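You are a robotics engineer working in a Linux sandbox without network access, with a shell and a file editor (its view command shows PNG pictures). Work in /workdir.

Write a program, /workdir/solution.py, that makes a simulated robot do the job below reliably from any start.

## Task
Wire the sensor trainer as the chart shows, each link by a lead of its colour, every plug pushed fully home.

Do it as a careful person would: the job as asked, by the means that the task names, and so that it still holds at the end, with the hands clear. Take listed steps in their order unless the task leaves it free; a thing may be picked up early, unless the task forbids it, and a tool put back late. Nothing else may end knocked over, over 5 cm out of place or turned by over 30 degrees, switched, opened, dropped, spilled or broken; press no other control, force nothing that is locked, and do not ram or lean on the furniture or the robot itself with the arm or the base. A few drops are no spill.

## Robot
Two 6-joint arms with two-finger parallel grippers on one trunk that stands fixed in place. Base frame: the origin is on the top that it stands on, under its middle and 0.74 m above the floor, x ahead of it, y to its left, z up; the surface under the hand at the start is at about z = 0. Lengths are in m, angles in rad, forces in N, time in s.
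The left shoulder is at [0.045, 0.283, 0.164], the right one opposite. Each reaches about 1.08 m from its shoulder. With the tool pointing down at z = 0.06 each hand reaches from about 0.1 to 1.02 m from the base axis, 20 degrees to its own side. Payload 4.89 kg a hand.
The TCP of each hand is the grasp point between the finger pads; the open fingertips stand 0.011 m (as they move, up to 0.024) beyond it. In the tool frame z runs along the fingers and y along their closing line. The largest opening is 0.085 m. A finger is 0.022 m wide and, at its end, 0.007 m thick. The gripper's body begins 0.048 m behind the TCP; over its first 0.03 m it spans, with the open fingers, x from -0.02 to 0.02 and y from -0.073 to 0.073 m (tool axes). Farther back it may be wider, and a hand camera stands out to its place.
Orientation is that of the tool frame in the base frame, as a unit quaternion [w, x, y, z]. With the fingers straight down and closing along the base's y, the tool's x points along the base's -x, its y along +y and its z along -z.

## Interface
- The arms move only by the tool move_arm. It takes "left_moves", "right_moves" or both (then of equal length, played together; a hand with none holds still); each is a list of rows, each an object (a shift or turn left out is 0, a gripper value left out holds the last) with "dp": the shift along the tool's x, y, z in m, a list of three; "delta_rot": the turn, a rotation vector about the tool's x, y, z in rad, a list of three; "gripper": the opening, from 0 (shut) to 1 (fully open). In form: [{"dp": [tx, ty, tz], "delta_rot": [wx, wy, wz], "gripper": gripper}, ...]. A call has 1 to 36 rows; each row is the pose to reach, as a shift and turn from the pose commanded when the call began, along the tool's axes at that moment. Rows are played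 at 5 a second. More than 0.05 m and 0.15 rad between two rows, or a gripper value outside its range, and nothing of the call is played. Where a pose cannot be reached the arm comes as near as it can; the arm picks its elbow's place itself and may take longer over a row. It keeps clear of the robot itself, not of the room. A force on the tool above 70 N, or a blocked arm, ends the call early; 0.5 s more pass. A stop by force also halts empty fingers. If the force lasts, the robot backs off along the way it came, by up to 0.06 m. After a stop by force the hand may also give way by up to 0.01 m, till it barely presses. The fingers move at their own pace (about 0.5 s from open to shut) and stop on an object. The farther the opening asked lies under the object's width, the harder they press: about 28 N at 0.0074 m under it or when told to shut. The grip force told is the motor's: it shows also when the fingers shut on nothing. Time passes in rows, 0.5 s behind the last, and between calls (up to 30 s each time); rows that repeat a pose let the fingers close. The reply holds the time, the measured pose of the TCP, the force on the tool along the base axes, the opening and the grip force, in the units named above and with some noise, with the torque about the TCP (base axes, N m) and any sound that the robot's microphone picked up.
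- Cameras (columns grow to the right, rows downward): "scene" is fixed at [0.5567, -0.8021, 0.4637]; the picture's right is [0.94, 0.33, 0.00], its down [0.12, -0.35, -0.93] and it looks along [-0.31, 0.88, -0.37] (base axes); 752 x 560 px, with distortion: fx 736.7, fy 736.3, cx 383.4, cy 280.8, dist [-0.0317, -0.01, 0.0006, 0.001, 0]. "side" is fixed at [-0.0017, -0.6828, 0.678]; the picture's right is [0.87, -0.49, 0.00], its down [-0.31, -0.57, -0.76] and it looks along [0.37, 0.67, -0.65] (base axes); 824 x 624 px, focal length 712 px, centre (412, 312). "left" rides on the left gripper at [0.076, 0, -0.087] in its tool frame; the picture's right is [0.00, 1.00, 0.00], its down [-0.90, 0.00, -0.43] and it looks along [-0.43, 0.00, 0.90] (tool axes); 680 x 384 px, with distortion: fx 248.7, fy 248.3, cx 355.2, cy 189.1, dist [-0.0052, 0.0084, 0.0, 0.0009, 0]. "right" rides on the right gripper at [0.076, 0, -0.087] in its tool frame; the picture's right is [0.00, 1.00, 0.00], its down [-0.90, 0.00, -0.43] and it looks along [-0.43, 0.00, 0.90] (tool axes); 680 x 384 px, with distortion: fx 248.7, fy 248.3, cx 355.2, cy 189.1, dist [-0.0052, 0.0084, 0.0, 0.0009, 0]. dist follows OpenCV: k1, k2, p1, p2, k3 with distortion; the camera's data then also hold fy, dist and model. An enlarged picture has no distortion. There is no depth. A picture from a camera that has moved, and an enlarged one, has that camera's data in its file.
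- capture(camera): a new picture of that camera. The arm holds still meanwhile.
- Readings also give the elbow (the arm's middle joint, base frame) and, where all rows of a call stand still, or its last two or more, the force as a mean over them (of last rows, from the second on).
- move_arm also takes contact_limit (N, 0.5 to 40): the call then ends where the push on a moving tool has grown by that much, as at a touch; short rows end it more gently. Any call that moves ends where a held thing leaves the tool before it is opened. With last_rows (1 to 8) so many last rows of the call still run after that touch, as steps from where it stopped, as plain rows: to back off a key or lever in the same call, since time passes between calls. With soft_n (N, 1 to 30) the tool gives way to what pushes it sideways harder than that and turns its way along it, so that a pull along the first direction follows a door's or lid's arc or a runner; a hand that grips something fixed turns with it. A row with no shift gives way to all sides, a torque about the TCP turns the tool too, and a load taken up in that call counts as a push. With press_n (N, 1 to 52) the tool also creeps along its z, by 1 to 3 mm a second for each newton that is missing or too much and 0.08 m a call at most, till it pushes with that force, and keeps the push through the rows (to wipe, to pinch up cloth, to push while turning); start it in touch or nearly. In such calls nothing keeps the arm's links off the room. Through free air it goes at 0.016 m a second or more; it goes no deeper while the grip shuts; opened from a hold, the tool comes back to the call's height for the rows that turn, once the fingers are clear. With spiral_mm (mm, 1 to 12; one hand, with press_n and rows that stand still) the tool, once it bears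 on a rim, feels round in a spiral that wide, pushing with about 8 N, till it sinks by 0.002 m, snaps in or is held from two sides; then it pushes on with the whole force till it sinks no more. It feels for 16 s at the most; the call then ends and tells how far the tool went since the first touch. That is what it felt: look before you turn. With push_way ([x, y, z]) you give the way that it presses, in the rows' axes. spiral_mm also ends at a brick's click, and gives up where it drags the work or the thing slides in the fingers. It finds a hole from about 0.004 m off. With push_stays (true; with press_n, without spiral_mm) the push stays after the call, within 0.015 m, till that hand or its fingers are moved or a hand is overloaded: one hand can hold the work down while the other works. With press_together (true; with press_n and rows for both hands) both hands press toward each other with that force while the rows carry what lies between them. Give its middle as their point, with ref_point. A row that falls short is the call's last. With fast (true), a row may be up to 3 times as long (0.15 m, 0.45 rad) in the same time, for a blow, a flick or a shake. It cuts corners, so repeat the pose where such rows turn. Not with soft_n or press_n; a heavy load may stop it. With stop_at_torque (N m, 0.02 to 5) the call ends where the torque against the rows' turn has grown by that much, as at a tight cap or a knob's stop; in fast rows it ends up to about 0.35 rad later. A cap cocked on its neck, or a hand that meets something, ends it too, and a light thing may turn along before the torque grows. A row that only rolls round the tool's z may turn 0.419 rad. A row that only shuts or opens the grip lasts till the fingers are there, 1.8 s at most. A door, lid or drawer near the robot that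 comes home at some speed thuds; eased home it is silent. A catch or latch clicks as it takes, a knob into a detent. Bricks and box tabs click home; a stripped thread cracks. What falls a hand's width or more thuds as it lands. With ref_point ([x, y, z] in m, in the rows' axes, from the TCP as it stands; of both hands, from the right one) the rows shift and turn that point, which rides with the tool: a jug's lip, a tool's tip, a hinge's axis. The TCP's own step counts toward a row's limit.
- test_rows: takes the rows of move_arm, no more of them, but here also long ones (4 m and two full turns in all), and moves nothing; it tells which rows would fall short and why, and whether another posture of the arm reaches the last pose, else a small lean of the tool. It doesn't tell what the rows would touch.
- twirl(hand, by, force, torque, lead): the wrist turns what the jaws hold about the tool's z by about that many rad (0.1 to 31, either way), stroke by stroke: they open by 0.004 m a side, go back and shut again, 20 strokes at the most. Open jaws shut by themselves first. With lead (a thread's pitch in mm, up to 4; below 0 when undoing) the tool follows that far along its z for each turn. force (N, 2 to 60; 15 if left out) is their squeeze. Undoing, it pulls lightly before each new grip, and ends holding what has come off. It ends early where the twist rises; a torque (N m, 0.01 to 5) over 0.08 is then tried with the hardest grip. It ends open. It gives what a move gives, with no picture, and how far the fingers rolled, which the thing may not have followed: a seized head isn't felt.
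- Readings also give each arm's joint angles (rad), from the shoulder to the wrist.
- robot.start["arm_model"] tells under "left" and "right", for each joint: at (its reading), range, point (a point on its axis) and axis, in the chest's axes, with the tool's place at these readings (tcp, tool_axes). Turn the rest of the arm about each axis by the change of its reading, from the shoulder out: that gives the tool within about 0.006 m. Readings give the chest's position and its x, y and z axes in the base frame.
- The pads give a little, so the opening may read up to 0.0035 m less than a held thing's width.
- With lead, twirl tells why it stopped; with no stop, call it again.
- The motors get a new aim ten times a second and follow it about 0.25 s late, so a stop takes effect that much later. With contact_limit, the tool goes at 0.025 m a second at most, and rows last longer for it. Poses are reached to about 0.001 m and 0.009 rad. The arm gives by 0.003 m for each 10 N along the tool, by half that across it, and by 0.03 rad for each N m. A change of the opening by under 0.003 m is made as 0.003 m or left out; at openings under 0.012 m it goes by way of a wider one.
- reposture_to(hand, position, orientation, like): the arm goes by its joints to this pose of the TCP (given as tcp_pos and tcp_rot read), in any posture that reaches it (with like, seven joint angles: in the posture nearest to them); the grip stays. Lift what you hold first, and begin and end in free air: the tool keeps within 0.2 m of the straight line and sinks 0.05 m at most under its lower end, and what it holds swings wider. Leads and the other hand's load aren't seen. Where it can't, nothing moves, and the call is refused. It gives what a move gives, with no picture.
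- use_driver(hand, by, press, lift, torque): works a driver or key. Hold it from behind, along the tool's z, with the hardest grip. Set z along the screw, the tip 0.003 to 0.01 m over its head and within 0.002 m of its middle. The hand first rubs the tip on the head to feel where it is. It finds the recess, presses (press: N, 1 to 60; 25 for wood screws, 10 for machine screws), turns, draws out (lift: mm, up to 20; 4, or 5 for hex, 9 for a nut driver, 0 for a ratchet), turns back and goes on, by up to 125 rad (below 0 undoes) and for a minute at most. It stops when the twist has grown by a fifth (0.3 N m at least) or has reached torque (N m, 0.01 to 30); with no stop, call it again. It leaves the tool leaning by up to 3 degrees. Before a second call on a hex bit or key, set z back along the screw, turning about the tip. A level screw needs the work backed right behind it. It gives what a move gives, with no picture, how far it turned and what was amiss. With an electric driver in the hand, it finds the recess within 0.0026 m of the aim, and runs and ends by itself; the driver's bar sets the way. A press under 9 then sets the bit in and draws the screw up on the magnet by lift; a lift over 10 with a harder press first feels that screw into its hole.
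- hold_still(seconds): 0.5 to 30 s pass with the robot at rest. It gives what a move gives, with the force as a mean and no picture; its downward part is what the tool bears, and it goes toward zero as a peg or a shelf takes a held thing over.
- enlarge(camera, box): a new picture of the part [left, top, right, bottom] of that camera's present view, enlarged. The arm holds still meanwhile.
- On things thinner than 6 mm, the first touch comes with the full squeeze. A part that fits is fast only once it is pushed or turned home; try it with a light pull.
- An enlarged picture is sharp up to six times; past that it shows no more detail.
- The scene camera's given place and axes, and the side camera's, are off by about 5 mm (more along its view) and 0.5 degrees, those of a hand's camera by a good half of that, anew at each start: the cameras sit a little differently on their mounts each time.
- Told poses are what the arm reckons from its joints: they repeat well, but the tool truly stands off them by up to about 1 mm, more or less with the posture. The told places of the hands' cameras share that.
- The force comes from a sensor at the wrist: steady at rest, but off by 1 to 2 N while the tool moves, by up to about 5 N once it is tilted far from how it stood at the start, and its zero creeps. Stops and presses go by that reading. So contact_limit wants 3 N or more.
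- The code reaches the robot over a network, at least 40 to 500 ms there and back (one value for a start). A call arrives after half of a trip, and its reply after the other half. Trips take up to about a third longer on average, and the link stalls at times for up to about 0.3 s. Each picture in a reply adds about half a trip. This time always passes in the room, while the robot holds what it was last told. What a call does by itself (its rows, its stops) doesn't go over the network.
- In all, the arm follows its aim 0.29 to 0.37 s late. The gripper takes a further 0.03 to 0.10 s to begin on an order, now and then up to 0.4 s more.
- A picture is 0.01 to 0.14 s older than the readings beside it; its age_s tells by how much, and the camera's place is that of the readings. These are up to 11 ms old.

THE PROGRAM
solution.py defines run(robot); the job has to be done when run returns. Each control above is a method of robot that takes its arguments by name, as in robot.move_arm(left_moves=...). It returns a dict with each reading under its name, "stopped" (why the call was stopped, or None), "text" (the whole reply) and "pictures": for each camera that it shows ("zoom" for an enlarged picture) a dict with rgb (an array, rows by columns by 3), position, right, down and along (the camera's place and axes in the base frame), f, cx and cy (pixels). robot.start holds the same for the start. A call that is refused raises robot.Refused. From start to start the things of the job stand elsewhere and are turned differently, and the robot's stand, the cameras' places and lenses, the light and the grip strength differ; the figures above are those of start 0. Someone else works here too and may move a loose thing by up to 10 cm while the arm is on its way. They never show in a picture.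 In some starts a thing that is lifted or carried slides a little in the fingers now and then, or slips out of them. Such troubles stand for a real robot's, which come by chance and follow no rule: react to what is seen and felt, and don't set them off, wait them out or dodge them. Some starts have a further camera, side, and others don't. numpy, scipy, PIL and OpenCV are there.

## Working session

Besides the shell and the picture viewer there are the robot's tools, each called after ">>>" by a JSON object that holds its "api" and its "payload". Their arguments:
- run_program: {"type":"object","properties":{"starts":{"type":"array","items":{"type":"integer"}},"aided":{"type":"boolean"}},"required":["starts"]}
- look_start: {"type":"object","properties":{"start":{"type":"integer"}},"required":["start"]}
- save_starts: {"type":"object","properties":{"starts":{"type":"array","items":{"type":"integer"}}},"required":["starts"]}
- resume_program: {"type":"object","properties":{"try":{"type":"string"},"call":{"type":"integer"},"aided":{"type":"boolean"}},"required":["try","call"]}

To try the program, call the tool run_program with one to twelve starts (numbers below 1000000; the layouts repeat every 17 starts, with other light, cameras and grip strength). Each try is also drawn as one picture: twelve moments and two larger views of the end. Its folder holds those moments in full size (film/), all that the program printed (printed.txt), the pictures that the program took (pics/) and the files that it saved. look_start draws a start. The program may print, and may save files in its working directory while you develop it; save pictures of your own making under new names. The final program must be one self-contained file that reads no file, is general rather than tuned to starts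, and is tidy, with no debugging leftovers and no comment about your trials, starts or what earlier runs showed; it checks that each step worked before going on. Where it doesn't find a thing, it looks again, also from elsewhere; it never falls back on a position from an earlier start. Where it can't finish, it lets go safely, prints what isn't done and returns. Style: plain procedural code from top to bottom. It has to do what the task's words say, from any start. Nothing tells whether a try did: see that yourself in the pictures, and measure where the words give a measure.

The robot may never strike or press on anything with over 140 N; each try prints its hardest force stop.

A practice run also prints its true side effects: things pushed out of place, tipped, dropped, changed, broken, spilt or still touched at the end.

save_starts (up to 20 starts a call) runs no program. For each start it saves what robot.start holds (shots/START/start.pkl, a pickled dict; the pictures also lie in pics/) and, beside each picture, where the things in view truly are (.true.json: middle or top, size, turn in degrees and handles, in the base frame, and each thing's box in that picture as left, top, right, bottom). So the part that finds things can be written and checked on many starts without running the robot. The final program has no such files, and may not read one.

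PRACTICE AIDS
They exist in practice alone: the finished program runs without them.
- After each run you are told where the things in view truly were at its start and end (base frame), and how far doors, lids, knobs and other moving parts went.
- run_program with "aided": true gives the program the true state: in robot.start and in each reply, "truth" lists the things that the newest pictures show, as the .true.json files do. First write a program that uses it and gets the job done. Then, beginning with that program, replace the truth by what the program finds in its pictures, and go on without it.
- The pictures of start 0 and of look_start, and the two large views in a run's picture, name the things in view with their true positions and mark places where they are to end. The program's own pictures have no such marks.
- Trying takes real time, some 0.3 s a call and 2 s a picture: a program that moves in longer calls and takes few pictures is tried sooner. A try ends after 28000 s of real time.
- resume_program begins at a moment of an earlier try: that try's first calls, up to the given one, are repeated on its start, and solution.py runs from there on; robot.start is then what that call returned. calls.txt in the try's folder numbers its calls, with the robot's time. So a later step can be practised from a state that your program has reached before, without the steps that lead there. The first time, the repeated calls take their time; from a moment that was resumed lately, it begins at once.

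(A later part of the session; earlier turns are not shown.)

View /tmp/a.png

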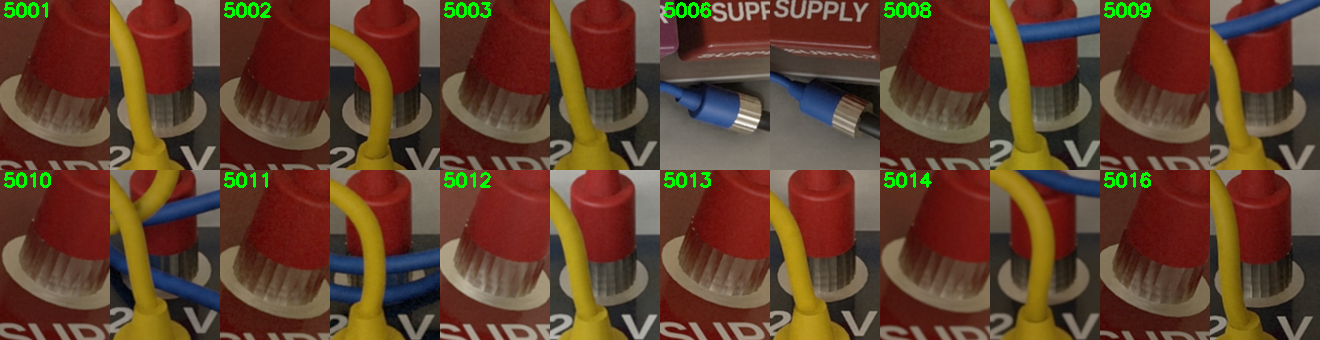

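```bash
cd /workdir && sed -n 1,520p solution.py
```

```text
"""Wires the sensor trainer as its chart shows.

The hand cameras are calibrated on the trainer's sockets. The leads are then found and
traced in 3-D, and each plug is gripped at a slant, turned upright and pushed home.
"""
import itertools

import cv2
import numpy as np
from scipy import ndimage
from scipy.optimize import least_squares, linear_sum_assignment
from scipy.spatial.transform import Rotation

X, Y, Z = np.eye(3)
SIDE = {"left": 1.0, "right": -1.0}
DOWN = np.diag([-1.0, 1.0, -1.0])
FULL_OPEN = 0.085
SHOULDER_RADIUS, WRIST_LENGTH, WRIST_OFFSET = 0.072, 0.242, 0.125
PAD_WIDTH, PAD_CORNER = 0.022, np.array([-0.011, 0.0, 0.0235])

# The trainer, in its own frame: the origin is on the table under the hub's socket IN 2.
DECK = 0.0418
SOCKETS = {
    "METAL": (0.0, 0.228), "LIGHT": (0.0, 0.170), "LIMIT": (0.0, 0.112),
    "LAMP": (0.0, -0.112), "BUZZER": (0.0, -0.170), "SUPPLY": (0.0, -0.228),
    "IN 1": (0.0, 0.045), "IN 2": (0.0, 0.0), "IN 3": (0.0, -0.045),
    "OUT 1": (0.056, 0.045), "OUT 2": (0.056, 0.0), "24 V": (0.056, -0.045),
}
MODULES, HUB_SOCKETS = list(SOCKETS)[:6], list(SOCKETS)[6:]
SOCKET_POINTS = np.array([(x, y, DECK) for x, y in SOCKETS.values()])
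RING_INNER, RING_OUTER = 0.0073, 0.0104
TRAINER_BOXES = np.array([[(-0.027, -0.250, 0.0), (0.077, 0.250, DECK)],
                          [(-0.042, -0.272, 0.0), (0.090, 0.272, 0.008)],
                          [(0.041, -0.185, 0.0), (0.069, -0.098, 0.066)],
                          [(0.041, 0.098, 0.0), (0.069, 0.242, 0.062)]])
CHART_FOOT, CHART_UP = np.array([0.105, 0.0, 0.0]), np.array([0.5, 0.0, 0.866])

# A plug, measured from its tip: black nose, metal collar, coloured body and boot.
NOSE_END, COLLAR_END, BODY_END, PLUG_END = 0.011, 0.021, 0.0375, 0.046
BODY_MIDDLE = (COLLAR_END + BODY_END) / 2
NOSE_RADIUS, BODY_RADIUS, BOOT_RADIUS, CABLE_RADIUS = 0.004, 0.0075, 0.0036, 0.002
CABLE_LENGTH, TRACE_STEP = 0.315, 0.005
LONE_END_COST, KNOWN_LEAD_COST, LOST_CABLE_COST, UNTRACED_COST = 24.0, 12.0, 45.0, 75.0
HUES = {"red": (1, 9), "blue": (223, 12), "yellow": (50, 8)}

# How a plug is gripped; its slant is the angle between it and the fingers.
GRIP_DEPTH, PAD_CLEARANCE, RELEASE_OPENING = 0.0085, 0.0058, 0.025
MIN_SLANT, MAX_SLANT = 0.4, 1.15
EASY_GRIP, TIGHT_GRIP = 13.0, 40.0
DEPTH_PRIOR = 2500

# Where the other plug's tip hangs when the hand holds a lead up by one plug.
HANG_ASIDE, HANG_BELOW = 0.063, 0.33
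# The hand's way (onward, up) from there that sets this plug down and draws it over flat.
LAYING = (0.0, 0.08), (0.0, 0.005), (0.03, -0.017), (0.085, -0.063), (0.13, -0.12), (0.15, -0.17)

# The ways of a plug's tip at a socket, as (beyond it, above it).
HOVER, SKIM = 0.04, 0.0025
WAY_IN = (-0.065, HOVER), (-0.035, HOVER)
SWEEP_AWAY = (-0.035, HOVER), (-0.035, SKIM), (0.016, SKIM)
SWEEP_NEARER = (0.017, HOVER), (0.017, SKIM), (-0.025, SKIM)
SWEEPS = SWEEP_AWAY, SWEEP_NEARER, SWEEP_AWAY
MAX_STEPS, MAX_PROUD = 60, 0.001

# The letters that the chart uses, as strokes through points written as digit pairs (x, y).
STROKES = {
    "A": "084088 2565", "B": "08005061625404 5475775808", "E": "60000868 0464",
    "G": "71502002062858777444", "H": "0008 6068 0464", "I": "0008", "L": "000868",
    "M": "0800488088", "N": "08006860", "O": "205072765828060220", "P": "08005061635505",
    "R": "08005071735404 4478", "S": "61501001036567581807", "T": "0060 3038",
    "U": "000718586760", "V": "003860", "Y": "003460 3438", "Z": "00600868",
    "1": "023038 0858", "2": "01104051530858", "3": "0110405152245557481807", "4": "48400656",
}


class Trouble(Exception):
    """A step did not work out."""


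class OutOfReach(Trouble):
    """This hand cannot get there."""


# ---------------------------------------------------------------- geometry and cameras

def unit(v):
    v = np.asarray(v, float)
    return v / (np.linalg.norm(v, axis=-1, keepdims=True) + 1e-12)


def length(v):
    return np.linalg.norm(v, axis=-1)


def turn(vector):
    return Rotation.from_rotvec(vector).as_matrix()


def turn_vector(matrix):
    return Rotation.from_matrix(matrix).as_rotvec()


def normals(axis):
    """Two unit vectors square to each other and to the axis (or to each of many)."""
    first = unit(np.cross(axis, np.where(np.abs(axis[..., 2:]) < 0.9, Z, X)))
    return first, np.cross(axis, first)


def as_view(picture, fix=np.zeros(6)):
    """A picture with its camera, moved by the correction found for its mount."""
    axes = turn(turn_vector(np.column_stack([picture[k] for k in ("right", "down", "along")])))
    return {"rgb": picture["rgb"],
            "eye": np.asarray(picture["position"]) + axes @ fix[:3],
            "axes": axes @ turn(fix[3:]),
            "f": np.array([picture["f"], picture.get("fy", picture["f"])]),
            "centre": np.array([picture["cx"], picture["cy"]]) - 0.5,
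            "dist": picture.get("dist")}


def project(view, points):
    local = (points - view["eye"]) @ view["axes"]
    depth = np.maximum(local[..., 2], 1e-3)
    x, y = np.clip(local[..., 0] / depth, -3, 3), np.clip(local[..., 1] / depth, -3, 3)
    if view["dist"] is not None:
        k1, k2, p1, p2, k3 = view["dist"]
        r2 = x * x + y * y
        gain = 1 + r2 * (k1 + r2 * (k2 + r2 * k3))
        x, y = (x * gain + 2 * p1 * x * y + p2 * (r2 + 2 * x * x),
                y * gain + 2 * p2 * x * y + p1 * (r2 + 2 * y * y))
    return np.stack([x, y], -1) * view["f"] + view["centre"]


def sample(image, pixels, outside=0.0):
    """The image's values at an array of pixel positions of any shape."""
    flat = pixels.reshape(-1, 2).astype(np.float32)
    count = len(flat)
    flat = np.pad(flat, ((0, 1024 - count % 1024), (0, 0))).reshape(-1, 1024, 2)
    values = cv2.remap(image, flat, None, cv2.INTER_LINEAR, borderValue=(outside,) * 4)
    channels = image.shape[2:]
    return values.reshape((-1,) + channels)[:count].reshape(pixels.shape[:-1] + channels)


def level_grid(xs, ys, z):
    return np.stack(np.broadcast_arrays(xs[:, None], ys[None, :], z), -1)


def hand_parts(opening):
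    """The hand in its tool frame, as solids between two rectangles (z, x0, x1, y0, y1).

    The pads come first.
    """
    half = opening * 500
    back = np.sqrt(57.15 ** 2 - (half - 5.6) ** 2) - 57.15
    finger = np.array([
        [(23.5 + back, -11, 11, half, half + 7.3), (back - 15, -11, 11, half, half + 7.3)],
        [(17.5 + back, -7.5, 7.5, half, half + 14), (back - 15, -7.5, 7.5, half, half + 14)],
        [(back - 15, -14, 14, half, half + 14), (back - 21, -14, 14, half, half + 32)],
        [(back - 21, -14, 14, half, half + 32), (-75, -18, 18, 6, 70)]])
    body = [[(-48, -15, 15, -17, 17), (-100, -20, 20, -42, 42)],
            [(-100, -38, 38, -34, 34), (-300, -44, 44, -44, 44)],
            [(-82, -56, -33, -18, 18), (-122, -56, -33, -18, 18)],
            [(-82, 66, 92, -14, 14), (-122, 38, 100, -14, 14)]]
    mirrored = finger[..., [0, 1, 2, 4, 3]] * [1, 1, 1, -1, -1]
    return np.concatenate([np.stack([finger, mirrored], 1).reshape(-1, 2, 5), body]) / 1000


def part_corners(parts):
    return parts[..., [[1, 3, 0], [1, 4, 0], [2, 4, 0], [2, 3, 0]]]


# ---------------------------------------------------------------- moving and looking

def tool_pose(job, hand):
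    w, x, y, z = job["reading"][hand + "_tcp_rot"]
    position = np.array(job["reading"][hand + "_tcp_pos"], float)
    return position, Rotation.from_quat([x, y, z, w]).as_matrix()


def attitude(lean_x, lean_y, heading):
    """The tool's axes: pointing down, turned to a heading, then leaned."""
    return turn([lean_x, lean_y, 0.0]) @ turn(Z * heading) @ DOWN


def attitude_angles(axes, middle):
    """The inverse of attitude, with the heading within half a turn of middle."""
    hinge = np.cross(-Z, axes[:, 2])
    lean = unit(hinge) * np.arctan2(length(hinge), -axes[2, 2])
    level = turn(-lean) @ axes @ DOWN
    heading = (np.arctan2(level[1, 0], level[0, 0]) - middle + np.pi) % (2 * np.pi)
    return np.array([lean[0], lean[1], heading - np.pi + middle])


def easy_heading(job, hand, position, axes):
    """The heading that leaves the arm's last joint in the middle of its range."""
    pivot = job["robot"].start["arm_model"][hand]["point"][0]
    x, y, _ = position - WRIST_LENGTH * axes[:, 2] - pivot
    return np.arctan2(y, x) + SIDE[hand] * np.arcsin(min(WRIST_OFFSET / np.hypot(x, y), 1))


def path_rows(job, hand, poses, step, step_turn):
    """Rows that lead from the present pose straight through the given poses."""
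    origin, frame = tool_pose(job, hand)
    joints = job["reading"][hand + "_joint angles"]
    rows, place, angles = [], origin, attitude_angles(frame, SIDE[hand] * (joints[-1] - joints[0]))
    for goal, axes in poses:
        shift = goal - place
        swing = attitude_angles(axes, easy_heading(job, hand, goal, axes)) - angles
        count = int(max(length(shift) / step,
                        (length(swing[:2]) + abs(swing[2])) / step_turn)) + 1
        for share in np.arange(1, count + 1) / count:
            rows.append({
                "dp": ((place + share * shift - origin) @ frame).tolist(),
                "delta_rot": turn_vector(frame.T @ attitude(*(angles + share * swing))).tolist()})
        place, angles = goal, angles + swing
    return rows


def play(job, hand, rows, **options):
    job["reading"] = job["robot"].move_arm(**{hand + "_moves": rows}, **options)
    return job["reading"]


def move(job, hand, poses, opening=None, step=0.04, rest=0, **options):
    """Moves through the poses; tells whether that ended without a stop."""
    for index in range(len(poses), 0, -1):
        rows = path_rows(job, hand, poses[:index], step, 0.14)
        if len(rows) + rest <= 36:
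            break
    whole = len(rows) + rest <= 36
    rows = (rows + rows[-1:] * rest)[:36]
    if opening is not None:
        rows = [dict(row, gripper=opening / FULL_OPEN) for row in rows]
    if play(job, hand, rows, **options)["stopped"]:
        return False
    left_over = poses[index if whole else 0:]
    return not left_over or move(job, hand, left_over, opening, step, rest, **options)


def reachable(job, hand, poses):
    for step in 0.04 * 1.3 ** np.arange(8):
        rows = path_rows(job, hand, poses, step, 6 * step)
        if len(rows) <= 36:
            break
    return "fall short" not in job["robot"].test_rows(**{hand + "_moves": rows})["text"]


def off_shoulder(point, height=None):
    """The point, moved ahead where the hand could not rise there past a shoulder."""
    x, y, z = point
    return np.array([max(x, 0.24 if abs(y) > 0.12 else 0.2), y, z if height is None else height])


def park(job, hand):
    move(job, hand, [(np.array([0.45, 0.56 * SIDE[hand], 0.45]), DOWN)], FULL_OPEN)


def viewing_pose(job, hand, eye, target, heading=0.0, above=0.2):
    """The tool pose that sets the camera at eye, with the target above the picture's middle."""
    along = unit(target - eye)
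    right = unit(np.cross(turn(Z * heading) @ (X + 0.3 * Z), along))
    camera = np.column_stack([right, np.cross(along, right), along]) @ turn(-above * X)
    offset, mount = job["mount"][hand]
    axes = camera @ mount.T
    return eye - axes @ offset, axes


def snap(job, hand):
    return job["robot"].capture(camera=hand)["pictures"][hand]


def look(job, hand):
    return as_view(snap(job, hand), job["fix"][hand])


def look_closely(job, hand, target, zoom):
    """An enlarged picture of what lies around the target."""
    position, axes = tool_pose(job, hand)
    offset, mount = job["mount"][hand]
    fix = job["fix"][hand]
    lens = dict(job["lens"][hand], axes=axes @ mount @ turn(fix[3:]),
                eye=position + axes @ (offset + mount @ fix[:3]))
    size = np.array(lens["rgb"].shape[1::-1])
    half = np.round(size / zoom / 2)
    middle = np.round(np.clip(project(lens, target), half, size - half))
    box = [int(v) for v in np.r_[middle - half, middle + half]]
    return as_view(job["robot"].enlarge(camera=hand, box=box)["pictures"]["zoom"], fix)


# ---------------------------------------------------------------- the trainer

def from_board(board, points):
    """Trainer frame to base frame; board is the trainer's (x, y, z, heading)."""
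    return np.asarray(points) @ turn(Z * board[3]).T + board[:3]


def to_board(board, points):
    return (points - board[:3]) @ turn(Z * board[3])


def socket_place(board, name):
    return from_board(board, (*SOCKETS[name], DECK))


def ring_likeness(view, grid, pitch):
    """How much each point of a level grid looks like the middle of a socket's ring."""
    image = sample(view["rgb"].min(2).astype(np.float32), project(view, grid))
    image += np.indices(image.shape).sum(0) % 2
    reach = int(0.013 / pitch)
    radius = np.hypot(*np.mgrid[-reach:reach + 1, -reach:reach + 1]) * pitch
    ring = np.exp(-((radius - (RING_INNER + RING_OUTER) / 2) / 0.002) ** 2).astype(np.float32)
    return np.pad(cv2.matchTemplate(image, ring, cv2.TM_CCOEFF_NORMED), reach)


def find_board(views):
    """The trainer's rough pose from the pattern of its sockets, or None."""
    pitch = 0.0015
    grid = level_grid(np.arange(0.15, 0.75, pitch), np.arange(-0.6, 0.6, pitch), DECK)
    rings = np.max([ring_likeness(view, grid, pitch) for view in views], 0).clip(0, 1) ** 2
    rings = cv2.GaussianBlur(cv2.dilate(rings, np.ones((5, 5))), (0, 0), 1)
    best, board = 3.5, None
    for heading in np.radians(np.arange(-30, 30.1, 0.5)):
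        steps = np.round(SOCKET_POINTS @ turn(Z * heading).T / pitch).astype(int)
        total = sum(np.roll(rings, (-i, -j), (0, 1)) for i, j, _ in steps)
        if total.max() > best:
            best = total.max()
            board = np.r_[grid.reshape(-1, 3)[total.argmax(), :2], 0.0, heading]
    return board


def find_ring(view, guess):
    """The middle of the socket ring near the guess, at the guess's height, or None."""
    pitch = 0.0005
    span = np.arange(-46, 47) * pitch
    grid = level_grid(guess[0] + span, guess[1] + span, guess[2])
    likeness = ring_likeness(view, grid, pitch)
    if likeness.max() < 0.6:
        return None
    middle = grid.reshape(-1, 3)[likeness.argmax()]
    angles = np.arange(64) * np.pi / 32
    rays = np.column_stack([np.cos(angles), np.sin(angles), np.zeros(64)])
    radii = RING_OUTER + np.arange(-36, 37) * 5e-5
    profiles = sample(view["rgb"].min(2).astype(np.float32),
                      project(view, middle + rays[:, None] * radii[:, None]))
    edge = radii[ndimage.gaussian_filter1d(profiles, 6, order=1).argmin(1)]
    terms = np.column_stack([rays[:, :2], np.ones(64), np.cos(2 * angles), np.sin(2 * angles)])
    weight = np.ones(64)
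    for _ in range(6):
        fit = np.linalg.lstsq(terms * weight[:, None], edge * weight, rcond=None)[0]
        weight = 1 / np.hypot(1, (terms @ fit - edge) / 1.5e-4)
    return middle + [fit[0], fit[1], 0.0]


def ring_shows(views, place):
    """Tells whether a socket's ring is seen whole, with no plug in it."""
    span = np.arange(-15, 16) * 0.001
    grid = level_grid(place[0] + span, place[1] + span, place[2])
    return max(ring_likeness(view, grid, 0.001).max() for view in views) > 0.83


def fit_mount(pictures, board):
    """The camera's mount error and the trainer's pose that explain the rings seen, or None."""
    guess = np.r_[np.zeros(6), board]
    for _ in range(2):
        seen = []
        for picture in pictures:
            view = as_view(picture, guess[:6])
            rings = [find_ring(view, place) for place in from_board(guess[6:], SOCKET_POINTS)]
            found = [i for i, ring in enumerate(rings) if ring is not None]
            if len(found) >= 3:
                seen.append((picture, found, project(view, np.array([rings[i] for i in found]))))
        if len(seen) < 4:
            return None

        def misfit(state):
            errors = [project(as_view(picture, state[:6]),
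                              from_board(state[6:], SOCKET_POINTS[found])) - pixels
                      for picture, found, pixels in seen]
            return np.r_[np.concatenate(errors).ravel(), state[:6] * 30]

        guess = least_squares(misfit, guess, x_scale=1e-3, loss="soft_l1", f_scale=0.25).x
    return (guess[:6], guess[6:]) if np.percentile(np.abs(misfit(guess)), 90) < 1.5 else None


def seek_board(job, hand):
    for x, y in ((0.40, 0.0), (0.36, -0.15), (0.36, 0.12), (0.28, 0.0)):
        eye = np.array([x, -y * SIDE[hand], 0.42])
        move(job, hand, [viewing_pose(job, hand, eye, eye * [1, 1, 0], above=0.0)], FULL_OPEN)
        board = find_board([look(job, hand)])
        if board is not None:
            return board
    raise Trouble("the trainer is not found")


def track_board(job, hand, views):
    """Takes the trainer's pose anew if the views show that it has shifted."""
    old, rough = job["board"][hand], find_board(views)
    if rough is None:
        return
    rough[2] = old[2]
    pairs = [(point, find_ring(view, from_board(rough, point)))
             for view in views for point in SOCKET_POINTS]
    pairs = np.reshape([pair for pair in pairs if pair[1] is not None], (-1, 2, 3))

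    def misfit(board):
        return np.r_[(from_board(board, pairs[:, 0]) - pairs[:, 1]).ravel(), 0.1 * (board - rough)]

    new = least_squares(misfit, rough, x_scale=1e-3, loss="cauchy", f_scale=0.001).x
    shift = length(from_board(new, SOCKET_POINTS) - from_board(old, SOCKET_POINTS)).max()
    if shift > 0.0015 + 0.02 / (len(pairs) + 5):
        job["board"] = {name: board + new - old for name, board in job["board"].items()}


def calibrate(job, hand):
    """Looks at the sockets from all round; tells whether the camera and the trainer are fitted."""
    board, pictures = seek_board(job, hand), []
    for eye, heading in (((0.0, 0.0, 0.29), 0.0), ((-0.06, 0.13, 0.27), 0.5),
                         ((-0.20, 0.08, 0.19), 0.0), ((-0.20, -0.08, 0.19), 0.0),
                         ((-0.06, -0.13, 0.27), -0.5), ((-0.09, 0.0, 0.27), -0.9 * SIDE[hand])):
        pose = viewing_pose(job, hand, from_board(board, eye), socket_place(board, "IN 2"),
                            board[3] + heading, above=0.1)
        move(job, hand, [pose], FULL_OPEN, rest=2)
        pictures.append(snap(job, hand))
    fit = fit_mount(pictures, board)
    if fit is None:
        return False
    job["fix"][hand], job["board"][hand] = fit
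    table = level_grid(np.arange(-0.16, -0.06, 0.005), np.arange(-0.25, 0.25, 0.005), 0.0)
    shades = sample(pictures[0]["rgb"], project(as_view(pictures[0]), from_board(board, table)))
    job["grey"][hand] = np.median(shades, (0, 1))
    return True


# ---------------------------------------------------------------- seeing the leads

def add_colours(view, grey):
    """Adds a brightness map and a map for each lead colour, balanced on the table's grey."""
    image = cv2.GaussianBlur(view["rgb"].astype(np.float32), (0, 0), 0.6) / np.float32(grey)
    hue, _, value = cv2.split(cv2.cvtColor(image, cv2.COLOR_RGB2HSV))
    strength = np.clip(((value - image.min(2)) / (value + 0.12) - 0.1) / 0.5, 0, 1)
    for colour, (middle, width) in HUES.items():
        off = np.abs((hue - middle + 180) % 360 - 180)
        view[colour] = strength * np.clip(2 - off / width, 0, 1)
    view["value"] = value
    return view


def open_part(job, hand, view):
    """The part of a view that neither the fingers nor the arm's shoulder hide."""
    position, axes = tool_pose(job, hand)
    parts = hand_parts(job["reading"][hand + "_gripper_width"])[:9]
    solids = list(part_corners(parts).reshape(9, -1, 3) @ axes.T + position)
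    arm = job["robot"].start["arm_model"][hand]
    pivot, joint = np.array(arm["point"][:2]) + job["reading"]["chest position"]
    swing = turn(np.array(arm["axis"][0])
                 * (job["reading"][hand + "_joint angles"][0] - arm["at"][0]))
    ball = SHOULDER_RADIUS * unit(list(itertools.product((-1, 0, 1), repeat=3)))
    shoulder = np.r_[pivot + ball, pivot + 1.2 * swing @ (joint - pivot) + ball]
    if ((shoulder - view["eye"]) @ view["axes"][:, 2]).min() > 0.01:
        solids.append(shoulder)
    mask = np.ones(view["rgb"].shape[:2], np.float32)
    for solid in solids:
        cv2.fillConvexPoly(mask, cv2.convexHull(project(view, solid).round().astype(np.int32)), 0)
    return cv2.erode(mask, np.ones((5, 5)))


def pixel_rays(view, pixels):
    plain = dict(view, eye=np.zeros(3), axes=np.eye(3))
    rays = np.concatenate([(pixels - view["centre"]) / view["f"], pixels[..., :1] * 0 + 1], -1)
    for _ in range(3):
        rays[..., :2] += (pixels - project(plain, rays)) / view["f"]
    return unit(rays @ view["axes"].T)


def body_candidates(views, colour):
    """Points that show as a thick spot of the colour from all sides."""
    blurred = [cv2.GaussianBlur(view[colour], (0, 0), 0.009 * view["f"][0]) for view in views]
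    found = []
    for view in views:
        depth = cv2.distanceTransform((view[colour] > 0.5).astype(np.uint8), cv2.DIST_L2, 5)
        smooth = cv2.GaussianBlur(depth, (0, 0), 1.0)
        rows, columns = np.nonzero((smooth >= cv2.dilate(smooth, np.ones((5, 5)))) & (depth > 2))
        rays = pixel_rays(view, np.column_stack([columns, rows]).astype(float))
        reach = (np.arange(0.006, 0.17, 0.002) - view["eye"][2]) / np.minimum(rays[:, 2:], -0.1)
        points = view["eye"] + rays[:, None] * reach[..., None]
        radius = depth[rows, columns, None] * (rays @ view["axes"][:, 2:]) * reach / view["f"][0]
        seen = np.array([sample(other["open"], project(other, points)) for other in views])
        spot = np.array([sample(b, project(other, points)) for other, b in zip(views, blurred)])
        score = (seen * spot).sum(0) / (seen.sum(0) + 0.5)
        score *= (radius > 0.0045) & (radius < 0.0125) & (seen.sum(0) > 1.5)
        found += [(s.max(), p[s.argmax()]) for s, p in zip(score, points) if s.max() > 0.55]
    kept = []
    for _, point in sorted(found, key=lambda item: -item[0]):
        if all(length(point - other) > 0.009 for other in kept):
            kept.append(point)
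    return kept


def plug_cover(eye, rays, middle, axis, soft):
    """How far a plug's nose, collar and coloured part show along each ray.

    middle is the middle of its body; axis points to its tip, and may be a stack of trials.
    """
    offset = eye - middle
    cosine = axis @ rays.T
    sine = np.sqrt(np.maximum(1 - cosine ** 2, 1e-6))
    aside = np.abs(np.cross(offset, axis) @ rays.T) / sine
    ahead = ((axis @ offset)[..., None] - cosine * (rays @ offset)) / sine

    def piece(start, end, radius):
        bulge = np.sqrt(np.maximum(radius ** 2 - aside ** 2, 0)) * np.abs(cosine)
        within = (end - start) / 2 * sine + bulge
        within -= np.abs(ahead - (BODY_MIDDLE - (start + end) / 2) * sine)
        return np.clip(0.5 + (radius - aside) / soft, 0, 1) * np.clip(0.5 + within / soft, 0, 1)

    nose, collar = piece(0.0, NOSE_END, NOSE_RADIUS), piece(NOSE_END, COLLAR_END, BODY_RADIUS)
    body = np.minimum(piece(COLLAR_END, BODY_END, BODY_RADIUS)
                      + piece(BODY_END, PLUG_END, BOOT_RADIUS), 1)
    facing = cosine < 0
    return (np.where(facing, nose, nose * (1 - collar) * (1 - body)),
            np.where(facing, collar * (1 - nose), collar * (1 - body)),
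```

```bash
cd /workdir && sed -n 520,1010p solution.py
```

```text
            np.where(facing, collar * (1 - nose), collar * (1 - body)),
            np.where(facing, body * (1 - collar), body))


def plug_evidence(view, colour, centre, pitch):
    """Rays round a point, with what speaks for a nose, a collar and a body along each."""
    first, second = normals(unit(centre - view["eye"]))
    span = np.arange(-0.033, 0.033, pitch)
    points = centre + span[:, None, None] * first + span[None, :, None] * second
    pixels = project(view, points)
    seen, tint = sample(view["open"], pixels), sample(view[colour], pixels)
    value = sample(view["value"], pixels, 1.0)
    size = int(0.016 / pitch) | 1
    around = cv2.morphologyEx(np.minimum(value, 1.2), cv2.MORPH_CLOSE,
                              cv2.getStructuringElement(cv2.MORPH_ELLIPSE, (size, size)))
    dark = np.clip((0.62 - (value + 0.05) / (around + 0.05)) / 0.25, -1, 1)
    dark *= np.clip(around / 0.5, 0, 1)
    weights = np.array([dark - tint, 0.2 - 1.2 * tint, 2 * tint - 1]) * seen * pitch ** 2
    inside = np.hypot(span[:, None], span) < 0.033
    return (view["eye"], unit(points[inside] - view["eye"]), weights[:, inside],
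            seen[inside] * pitch ** 2)


def plug_score(evidence, middle, axis, soft):
    return sum(sum(part @ weight for part, weight
                   in zip(plug_cover(eye, rays, middle, axis, soft), weights))
               for eye, rays, weights, _ in evidence)


def climb(evidence, middle, axis, soft, step, sight=None):
    """Improves a plug's pose by ever smaller steps; with a line of sight, only across that."""
    best = plug_score(evidence, middle, axis, soft)
    while step > soft / 12:
        ways = normals(axis) if sight is None else [unit(np.cross(axis, sight))]
        trials = [(way, 0 * way) for way in (axis, *ways)]
        trials += [(-0.3 * way, way / 0.02) for way in ways]
        start = best
        for (shift, swing), size in itertools.product(trials, (step, -step)):
            trial = middle + shift * size, unit(axis + swing * size)
            score = plug_score(evidence, *trial, soft)
            if score > best:
                best, (middle, axis) = score, trial
        if best <= start + 1e-8:
            step /= 2
    return middle, axis


def make_plug(evidence, colour, middle, axis, soft):
    """A plug with its likeness: the mean evidence for its nose, collar and body."""
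    total, area = np.zeros(3), np.full(3, 2e-5)
    for eye, rays, weights, seen in evidence:
        cover = np.array(plug_cover(eye, rays, middle, axis, soft))
        total += (cover * weights).sum(1)
        area += cover @ seen
    return {"colour": colour, "middle": middle, "axis": axis, "socket": None,
            "likeness": total / area}


def along_plug(plug, from_tip):
    return plug["middle"] + np.multiply.outer(BODY_MIDDLE - from_tip, plug["axis"])


def fit_plug(views, colour, middle):
    evidence = [plug_evidence(view, colour, middle, 0.002) for view in views]
    index = np.arange(240) + 0.5
    height, angle = 1 - index / 120, index * np.pi * (3 - np.sqrt(5))
    ring = np.sqrt(1 - height ** 2)
    axes = np.column_stack([ring * np.cos(angle), ring * np.sin(angle), height])
    axis = axes[plug_score(evidence, middle, axes, 0.003).argmax()]
    evidence = [plug_evidence(view, colour, middle + 0.006 * axis, 0.0013) for view in views]
    return make_plug(evidence, colour, *climb(evidence, middle, axis, 0.0025, 0.002), 0.001)


def cable_maps(views, colour):
    """For each view, how unlike the middle of a cable of that colour each pixel is."""
    maps = []
    for view in views:
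        off = cv2.distanceTransform((view[colour] < 0.3).astype(np.uint8), cv2.DIST_L2, 5)
        smooth = cv2.GaussianBlur(view[colour], (0, 0), 0.7)
        crest = smooth / (cv2.dilate(smooth, np.ones((5, 5))) + 0.05)
        maps.append(0.6 * np.minimum(off * 100 / view["f"][0], 1) + 0.4 * (1 - crest))
    return maps


def cable_cost(views, maps, points):
    pixels = [project(view, points) for view in views]
    seen = np.array([sample(view["open"], p) for view, p in zip(views, pixels)])
    cost = seen * np.array([sample(image, p) for image, p in zip(maps, pixels)])
    return (cost.sum(0) - 0.4 * cost.max(0) + 0.15) / (np.maximum(seen.sum(0) - 0.4, 0) + 0.3)


def trace_cable(views, maps, plug, others):
    """Follows the cable from a plug; gives the best way to each other plug, with its cost."""
    angles = np.r_[0, np.arange(6) * np.pi / 3, np.arange(8) * np.pi / 4]
    bends = np.r_[0, [0.2] * 6, [0.46] * 8]
    places, ways, costs = along_plug(plug, PLUG_END)[None], -plug["axis"][None], np.zeros(1)
    paths = places[:, None]
    best = [(np.inf, None)] * len(others)
    for count in range(1, int(1.12 * CABLE_LENGTH / TRACE_STEP)):
        first, second = normals(ways)
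        aside = np.cos(angles)[:, None] * first[:, None] + np.sin(angles)[:, None] * second[:, None]
        ways = (np.cos(bends)[:, None] * ways[:, None] + np.sin(bends)[:, None] * aside)
        parents = np.repeat(np.arange(len(places)), len(bends))
        ends = places[parents] + TRACE_STEP * ways.reshape(-1, 3)
        ends[:, 2] = np.maximum(ends[:, 2], CABLE_RADIUS)
        ways = unit(ends - places[parents])
        places = places[parents] + TRACE_STEP * ways
        costs = (costs[:, None] + 1.2 * bends ** 2).ravel() + cable_cost(views, maps, places)
        order = costs.argsort()
        cells = np.c_[places / 0.003, ways * 2].round() @ 512.0 ** np.r_[2, 3, 4, 0, 0.5, 1]
        keep = order[np.sort(np.unique(cells[order], return_index=True)[1])[:700]]
        places, ways, costs = places[keep], ways[keep], costs[keep]
        paths = np.concatenate([paths[parents[keep]], places[:, None]], 1)
        stretch = count * TRACE_STEP / CABLE_LENGTH
        for index, other in enumerate(others if stretch > 0.5 else []):
            total = (costs / stretch + length(places - along_plug(other, PLUG_END)) / 0.003
                     + 3 * (1 - ways @ other["axis"]) + 60 * max(abs(stretch - 1) - 0.02, 0))
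            if total.min() < best[index][0]:
                best[index] = (total.min(), paths[total.argmin()])
    return best


def look_at(job, hand, target, zoom):
    view = add_colours(look_closely(job, hand, target, zoom), job["grey"][hand])
    return dict(view, open=open_part(job, hand, view))


def look_from(job, hand, eye, target, zoom):
    move(job, hand, [viewing_pose(job, hand, eye, target)], FULL_OPEN, rest=1)
    return look_at(job, hand, target, zoom)


def trainer_gap(board, points):
    """How far points are from the trainer and its chart; below zero inside them."""
    local = to_board(board, points)
    gaps = [np.maximum(low - local, local - high).max(-1) for low, high in TRAINER_BOXES]
    return np.min(gaps + [(local - CHART_FOOT) @ np.cross(CHART_UP, Y)], 0)


def floor_under(board, point):
    """The height of the table or of the trainer's top under a point."""
    low, high = TRAINER_BOXES[0, :, :2]
    local = to_board(board, point)[:2]
    return board[2] + DECK * (point[2] > DECK and (local > low).all() and (local < high).all())


def settle(board, plug):
    """The plug, raised where the pictures put it a little into the table."""
    ends = along_plug(plug, np.array([NOSE_END, BODY_END]))
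    lowest = board[2] + BODY_RADIUS * length(plug["axis"][:2])
    ends[:, 2] = np.maximum(ends[:, 2], lowest)
    axis = unit(ends[0] - ends[1])
    return dict(plug, middle=ends[1] + (BODY_END - BODY_MIDDLE) * axis, axis=axis)


def is_plug(plug):
    return (plug["likeness"] > (-0.15, -0.2, 0.25)).all() and plug["likeness"].sum() > 0.6


def merit(plug):
    return plug["likeness"] @ (0.3, 1.0, 1.0)


def seated_plugs(job, views, board, colour):
    """The plugs of a colour that were put into sockets and are still there."""
    plugs = []
    for socket in (name for name in job["seated"] if job["seated"][name] == colour):
        place = socket_place(board, socket)
        middle = place + (BODY_MIDDLE - NOSE_END) * Z
        evidence = [plug_evidence(view, colour, middle, 0.0013) for view in views]
        plug = dict(make_plug(evidence, colour, middle, -Z, 0.001), socket=socket)
        if (plug["likeness"][2] > (0.2 if socket in job["not_home"] else -0.6)
                and not ring_shows(views, place)):
            plugs.append(plug)
    return plugs


def find_plugs(views, board, colour, seated):
    """The seated plugs of a colour, followed by the loose ones, the likeliest first."""
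    spots = [spot for spot in body_candidates(views, colour)
             if trainer_gap(board, spot) > 0.003 and abs(spot[1]) < 0.6
             and all(length(spot - plug["middle"]) > 0.011 for plug in seated)]
    plugs = list(seated)
    for plug in sorted((fit_plug(views, colour, spot) for spot in spots), key=merit, reverse=True):
        if (is_plug(plug) and trainer_gap(board, along_plug(plug, NOSE_END + 0.003)) > 0
                and all(length(plug["middle"] - other["middle"]) > 0.012 for other in plugs)):
            plugs.append(settle(board, plug))
    return plugs


def best_pairs(costs, ends):
    """The cheapest pairing of the ends, as cost and pairs; costs[i, i] leaves i single."""
    if not ends:
        return 0.0, []
    ways = []
    for mate in ends:
        cost, pairs = best_pairs(costs, [end for end in ends[1:] if end != mate])
        ways.append((cost + costs[ends[0], mate], pairs + [(ends[0], mate)] * (mate != ends[0])))
    return min(ways)


def pair_up(job, views, colour, plugs):
    """Joins plugs into leads by following their cables."""
    maps = cable_maps(views, colour)
    traces = [trace_cable(views, maps, plug, plugs) for plug in plugs]
    costs = np.diag([LONE_END_COST * (1.2 if plug["socket"] else min(2.2 * merit(plug) - 1.1, 1.2))
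                     for plug in plugs])
    known = {frozenset(link[:2]): -100.0 if link in job["made"] else KNOWN_LEAD_COST
             for link in job["links"]}
    leads = {}
    for first, second in itertools.combinations(range(len(plugs)), 2):
        ends = plugs[first], plugs[second]
        (cost, cable), (back_cost, back) = traces[first][second], traces[second][first]
        leads[first, second] = {"colour": colour, "ends": ends, "cost": min(cost, back_cost),
                                "cable": cable if cost <= back_cost else back[::-1],
                                "sockets": frozenset(end["socket"] for end in ends) - {None}}
        costs[first, second] = min(cost, back_cost,
                                   known.get(leads[first, second]["sockets"], LOST_CABLE_COST))
    return [leads[pair] for pair in best_pairs(costs, list(range(len(plugs))))[1]]


def make_out(job, views, board):
    """The plugs and the leads that the views show."""
    scene = {"plugs": [], "leads": []}
    for colour in HUES:
        wanted = 2 * sum(link[2] == colour for link in job["links"])
        plugs = find_plugs(views, board, colour, seated_plugs(job, views, board, colour))
        plugs[wanted:] = [plug for plug in plugs[wanted:wanted + 2] if merit(plug) > 0.9]
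        scene["plugs"] += plugs
        scene["leads"] += pair_up(job, views, colour, plugs)
    return scene


def survey(job, hand, variant):
    """Looks over the hand's half of the table; gives its plugs and its leads."""
    board, side = job["board"][hand], SIDE[hand]
    swerve = 0.035 * np.array([np.sin(2.4 * variant), np.sin(1.3 * variant), 0.0])
    table = np.array([board[0] / 2 + 0.055, board[1] / 2 + 0.16 * side, 0.0]) + swerve * Y
    deck = np.array([board[0] - 0.02, board[1] + 0.12 * side, 0.06]) + swerve * Y
    sights = ((table, (0.02, -0.24 * side, 0.44)), (table, (-0.10, 0.0, 0.46)),
              (table, (0.14, 0.05 * side, 0.46)), (deck, (-0.12, 0.21 * side, 0.44)),
              (deck, (0.06, 0.0, 0.48)), (deck, (-0.18, -0.19 * side, 0.42)))
    views = [look_from(job, hand, target + swerve + eye, target, 1.5) for target, eye in sights]
    track_board(job, hand, views)
    return make_out(job, views, job["board"][hand])


def inspect(job, hand, plug):
    """The plug's pose anew, from two enlarged views."""
    board = job["board"][hand]
    span = 0.25 if plug["middle"][0] > 0.26 else 0.1
    over = np.clip(plug["middle"] - 0.04 * X, (0.3, -span, 0.42), (board[0], span, 0.42))
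    views = [look_from(job, hand, over + aside * SIDE[hand] * Y, plug["middle"], 4.5)
             for aside in (-0.19, 0.19)]
    evidence = [plug_evidence(view, plug["colour"], along_plug(plug, PLUG_END / 2), 0.0007)
                for view in views]
    pose = climb(evidence, plug["middle"], plug["axis"], 0.0012, 0.002)
    found = make_plug(evidence, plug["colour"], *pose, 0.0007)
    if not is_plug(found):
        raise Trouble(f"the {plug['colour']} plug is no longer where it was seen")
    return settle(board, found)


def colour_rise(view, place, colour, heights):
    """How steeply the metal changes to the colour at each height on a plug in a socket."""
    facing = np.arctan2(*(view["eye"] - place)[1::-1]) + np.linspace(-0.9, 0.9, 25)
    rim = place + BODY_RADIUS * np.column_stack([np.cos(facing), np.sin(facing), 0 * facing])
    front = project(view, rim + heights[:, None, None] * Z)
    rise = ndimage.gaussian_filter1d(sample(view[colour], front), 4, axis=0, order=1)
    border = front[np.abs(heights - (COLLAR_END - NOSE_END)) < 0.002]
    cables = sum(sample(view[other], border) for other in HUES if other != colour)
    return (rise * (cables.max(0) < 0.8)).mean(1)


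def plug_heights(job, hand):
    """How much higher than most of them each plug stands, unless cables hide it."""
    board, heights = job["board"][hand], np.arange(0.004, 0.02, 0.0001)
    rises = dict.fromkeys(job["seated"], 0.0)
    for aside in (-0.06, 0.06):
        target = socket_place(board, "IN 2") + aside * Y
        move(job, hand, [viewing_pose(job, hand, target + (-0.22, 0.0, 0.21), target)], rest=1)
        for socket, colour in job["seated"].items():
            place = socket_place(board, socket)
            rises[socket] += colour_rise(look_at(job, hand, place, 6), place, colour, heights)
    borders = {socket: heights[rise.argmax()] for socket, rise in rises.items()
               if rise.max() > 0.015}
    usual = np.median(list(borders.values()) or 0.0)
    return {socket: border - usual for socket, border in borders.items()}


# ---------------------------------------------------------------- choosing a grip

def obstacles(plugs, leads, spared):
    """The plugs but the spared one, and the cables, as rows of (x, y, z, radius, weight)."""
    rows = [np.zeros((0, 5))]
    for plug in plugs:
        if plug is not spared:
            centres = along_plug(plug, np.array([0.004, 0.015, 0.025, 0.034, 0.043]))
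            radii = [NOSE_RADIUS, BODY_RADIUS, BODY_RADIUS, BODY_RADIUS, BOOT_RADIUS]
            rows.append(np.c_[centres, radii, np.full(5, 20.0 if plug["socket"] else 5.0)])
    for lead in leads:
        if lead["cost"] < LONE_END_COST:
            cable = lead["cable"]
            if any(end is spared for end in lead["ends"]):
                cable = cable[5:] if lead["ends"][0] is spared else cable[:-5]
            rows.append(np.c_[cable, np.tile([CABLE_RADIUS, 0.5], (len(cable), 1))])
    return np.concatenate(rows)


def part_gaps(parts, points):
    """How far points in the tool frame are from the nearest of the hand's parts."""
    x, y, z = (points[..., None, k] for k in range(3))
    front, rear = parts[:, 0].T, parts[:, 1].T
    share = np.clip((z - front[0]) / (rear[0] - front[0]), 0, 1)
    x0, x1, y0, y1 = (front[k] + share * (rear[k] - front[k]) for k in range(1, 5))
    gaps = np.maximum([x0 - x, y0 - y, z - front[0]], [x - x1, y - y1, rear[0] - z])
    return np.sqrt((np.maximum(gaps, 0) ** 2).sum(0).min(-1))


def hand_model(opening):
    """The space between the hand's pads and its parts, and points on its surface."""
    parts = hand_parts(opening)
    corners = part_corners(parts)
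    rims = np.concatenate([corners, (corners + np.roll(corners, 1, 2)) / 2], 2)
    skin = np.linspace(rims[:, 0], rims[:, 1], 5, axis=1)
    jaws = parts[:1].copy()
    jaws[..., 3:] = -opening / 2, opening / 2
    return np.concatenate([jaws, parts]), skin.reshape(len(parts), -1, 3)


def crowding(board, things, model, position, axes, shifts):
    """A cost for all that the hand comes near at this pose and at shifts of it.

    Cables give way, so they count in full only at the fingertips.
    """
    parts, skin = model
    things = things[length(things[:, :3] - position + 0.07 * axes[:, 2]) < 0.17]
    local = (things[:, :3] - position - shifts[:, None]) @ axes
    gaps = np.array([part_gaps(parts, local).min(0), part_gaps(parts[:5], local[:2]).min(0)])
    anywhere, at_tips = things[:, 4] * np.clip((0.003 + things[:, 3] - gaps) / 0.005, 0, None) ** 2
    cable = things[:, 3] == CABLE_RADIUS
    cost = anywhere[~cable].sum() + at_tips[cable].sum() + 3 * np.tanh(anywhere[cable].sum() / 10)
    skin = skin @ axes.T + position
    gaps = trainer_gap(board, skin).min(1)
    cost += (max(0.002 - gaps[:2].min(), 0.005 - gaps[2:].min(), 0) / 0.0008) ** 2
    cost += (max(0.004 + board[2] - skin[2:, :, 2].min(), 0) / 0.001) ** 2
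    return cost + (max(axes[2, 2] + 0.53, 0) / 0.03) ** 2


def grip_at(board, plug, slant, roll, opening, aside):
    """The tool's pose for a grip, or None; slant is its angle to the plug's cable end."""
    axis = plug["axis"]
    outward = Z - 0.3 * abs(axis[2]) ** 4 * X
    outward = turn(axis * roll) @ unit(outward - (outward @ axis) * axis)
    along = np.cos(slant) * axis - np.sin(slant) * outward
    camera_side = np.sin(slant) * axis + np.cos(slant) * outward
    axes = np.column_stack([camera_side, np.cross(along, camera_side), along])
    corner = along_plug(plug, min(NOSE_END + PAD_CLEARANCE + PAD_WIDTH * np.sin(slant), BODY_END))
    corner -= (GRIP_DEPTH + PAD_WIDTH * min(np.cos(slant), 0)) * outward
    position = corner - axes @ PAD_CORNER + aside * axes[:, 1]
    lowest = (part_corners(hand_parts(opening)[:2]) @ axes[2]).min() + position[2]
    shallower = max(floor_under(board, plug["middle"]) + 5e-4 - lowest, 0) / max(outward[2], 0.05)
    if shallower > 0.0035:
        return None
    return {"position": position + shallower * outward, "axes": axes,
            "outward": unit(outward + max(0.6 - outward[2], 0) * Z),
            "choice": (slant, roll, opening, aside),
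            "cost": (8.0 if slant > MAX_SLANT else ((slant - 0.8) / 0.3) ** 2) + 0.6 * abs(roll)
            + (shallower / 0.0025) ** 2 + abs(aside) / 0.004 + abs(opening - 0.027) / 0.008}


def plan_grips(board, scene, plug, tried, max_cost):
    """The grips on a plug, the best first; those like the ones tried in vain come late."""
    things = obstacles(scene["plugs"], scene["leads"], plug)
    rolls = [0.0, 0.17, -0.17, 0.35, -0.35, 0.6, -0.6, 1.0, -1.0, 1.5, -1.5]
    grips = []
    for opening, aside in ((0.027, 0.0), (0.021, 0.0), (0.023, 0.002), (0.023, -0.002)):
        model = hand_model(opening)
        for slant, roll in itertools.product((0.6, 0.8, 0.9, 1.0, 1.3, 1.57, 1.9), rolls):
            grip = grip_at(board, plug, slant, roll, opening, aside)
            if grip is not None:
                shifts = np.outer([0.0, 0.008, 0.02, 0.04, 0.07], grip["outward"])
                grip["cost"] += crowding(board, things, model, grip["position"], grip["axes"],
                                         shifts)
                for old in tried:
                    if length(old["position"] - grip["position"]) < 0.015:
                        grip["cost"] += 6 * np.exp(-8 * ((old["axes"] - grip["axes"]) ** 2).sum())
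                grips.append(grip)
    return sorted((grip for grip in grips if grip["cost"] < max_cost),
                  key=lambda grip: grip["cost"])


def approach(grip, distance):
    return grip["position"] + distance * grip["outward"], grip["axes"]


def way_down(grip):
    """The poses that lead from high above to just before a grip."""
    near, axes = approach(grip, 0.07)
    return [(off_shoulder(near, 0.27), axes), (off_shoulder(near), axes), (near, axes),
            approach(grip, 0.028)]


def reachable_grip(job, hand, grips):
    """The first of the grips that the hand can get to, or None."""
    return next((grip for grip in grips[:20] + grips[20::4]
                 if reachable(job, hand, way_down(grip) + [approach(grip, 0.0)])), None)


def sight_plug(job, hand, plug):
    """The plug's pose as it shows just before the fingers."""
    view = look_at(job, hand, plug["middle"], 2.5)
    evidence = [plug_evidence(view, plug["colour"], along_plug(plug, PLUG_END / 2), 0.0007)]
    pose = climb(evidence, plug["middle"], plug["axis"], 0.0012, 0.002,
                 unit(plug["middle"] - view["eye"]))
    found = make_plug(evidence, plug["colour"], *pose, 0.0007)
    if (not is_plug(found) or length(found["middle"] - plug["middle"]) > 0.012
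            or found["axis"] @ plug["axis"] < 0.95):
        raise Trouble(f"the {plug['colour']} plug has moved")
    return settle(job["board"][hand], found)


def pick(job, hand, scene, plug, max_cost):
    """Grips the plug; gives its pose in the tool frame."""
    board = job["board"][hand]
    if not plug["socket"]:
        plug.update(inspect(job, hand, plug))
    grips = plan_grips(board, scene, plug, job["tried"], max_cost)
    if not grips:
        raise Trouble(f"there is no room for the fingers at the {plug['colour']} plug")
    grip = reachable_grip(job, hand, grips)
    if grip is None:
        raise OutOfReach(f"the {hand} hand cannot get at the {plug['colour']} plug")
    job["tried"].append(grip)
    opening, aside = grip["choice"][2:]
    if not move(job, hand, way_down(grip), opening, 0.03, rest=2):
        raise Trouble("the way to the plug is blocked")
    found = plug if plug["socket"] else sight_plug(job, hand, plug)
    grip = grip_at(board, found, *grip["choice"]) or grip
    if not move(job, hand, [approach(grip, 0.02), approach(grip, 0.0)], step=0.003,
                contact_limit=12):
        if length(tool_pose(job, hand)[0] - grip["position"]) > 0.006:
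            raise Trouble("the fingers do not get down beside the plug")
        move(job, hand, [approach(grip, 0.001)], step=0.002)
    position, axes = tool_pose(job, hand)
    move(job, hand, [(position - aside * axes[:, 1], axes)], 0.0, rest=4)
    check_hold(job, hand)
    position, axes = tool_pose(job, hand)
    return dict(found, middle=(found["middle"] - position) @ axes * [1, 0, 1],
                axis=unit(found["axis"] @ axes * [1, 0, 1]))


def lift(job, hand, plug):
    """Lifts the gripped plug off the table or out of its socket."""
    position, axes = tool_pose(job, hand)
    lifted = position + 0.06 * Z
    job["not_home"].add(plug["socket"])
    carry(job, hand, [(lifted, axes), (off_shoulder(lifted), axes)], 0.015)
    job["seated"].pop(plug["socket"], None)
    job["tried"].pop()


def holds(job, hand):
    return (abs(job["reading"][hand + "_gripper_width"] - 2 * BODY_RADIUS) < 0.0025
            and job["reading"][hand + "_gripper_force"] > 5)


def check_hold(job, hand):
    if not holds(job, hand):
        raise Trouble("the plug is not between the fingers")


def carry(job, hand, poses, step, rest=0):
    arrived = move(job, hand, poses, step=step, rest=rest)
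    check_hold(job, hand)
    if not arrived:
        raise Trouble("the way is blocked")


# ---------------------------------------------------------------- the plug in the hand

def in_base(held, position, axes):
    return dict(held, middle=position + axes @ held["middle"], axis=axes @ held["axis"])


def slant_of(held):
    return np.arctan2(held["axis"][0], held["axis"][2])


def upright(held, tip, heading, tilt=0.0):
    """The tool's pose that stands the held plug upright or tilted, with its tip at that place."""
```

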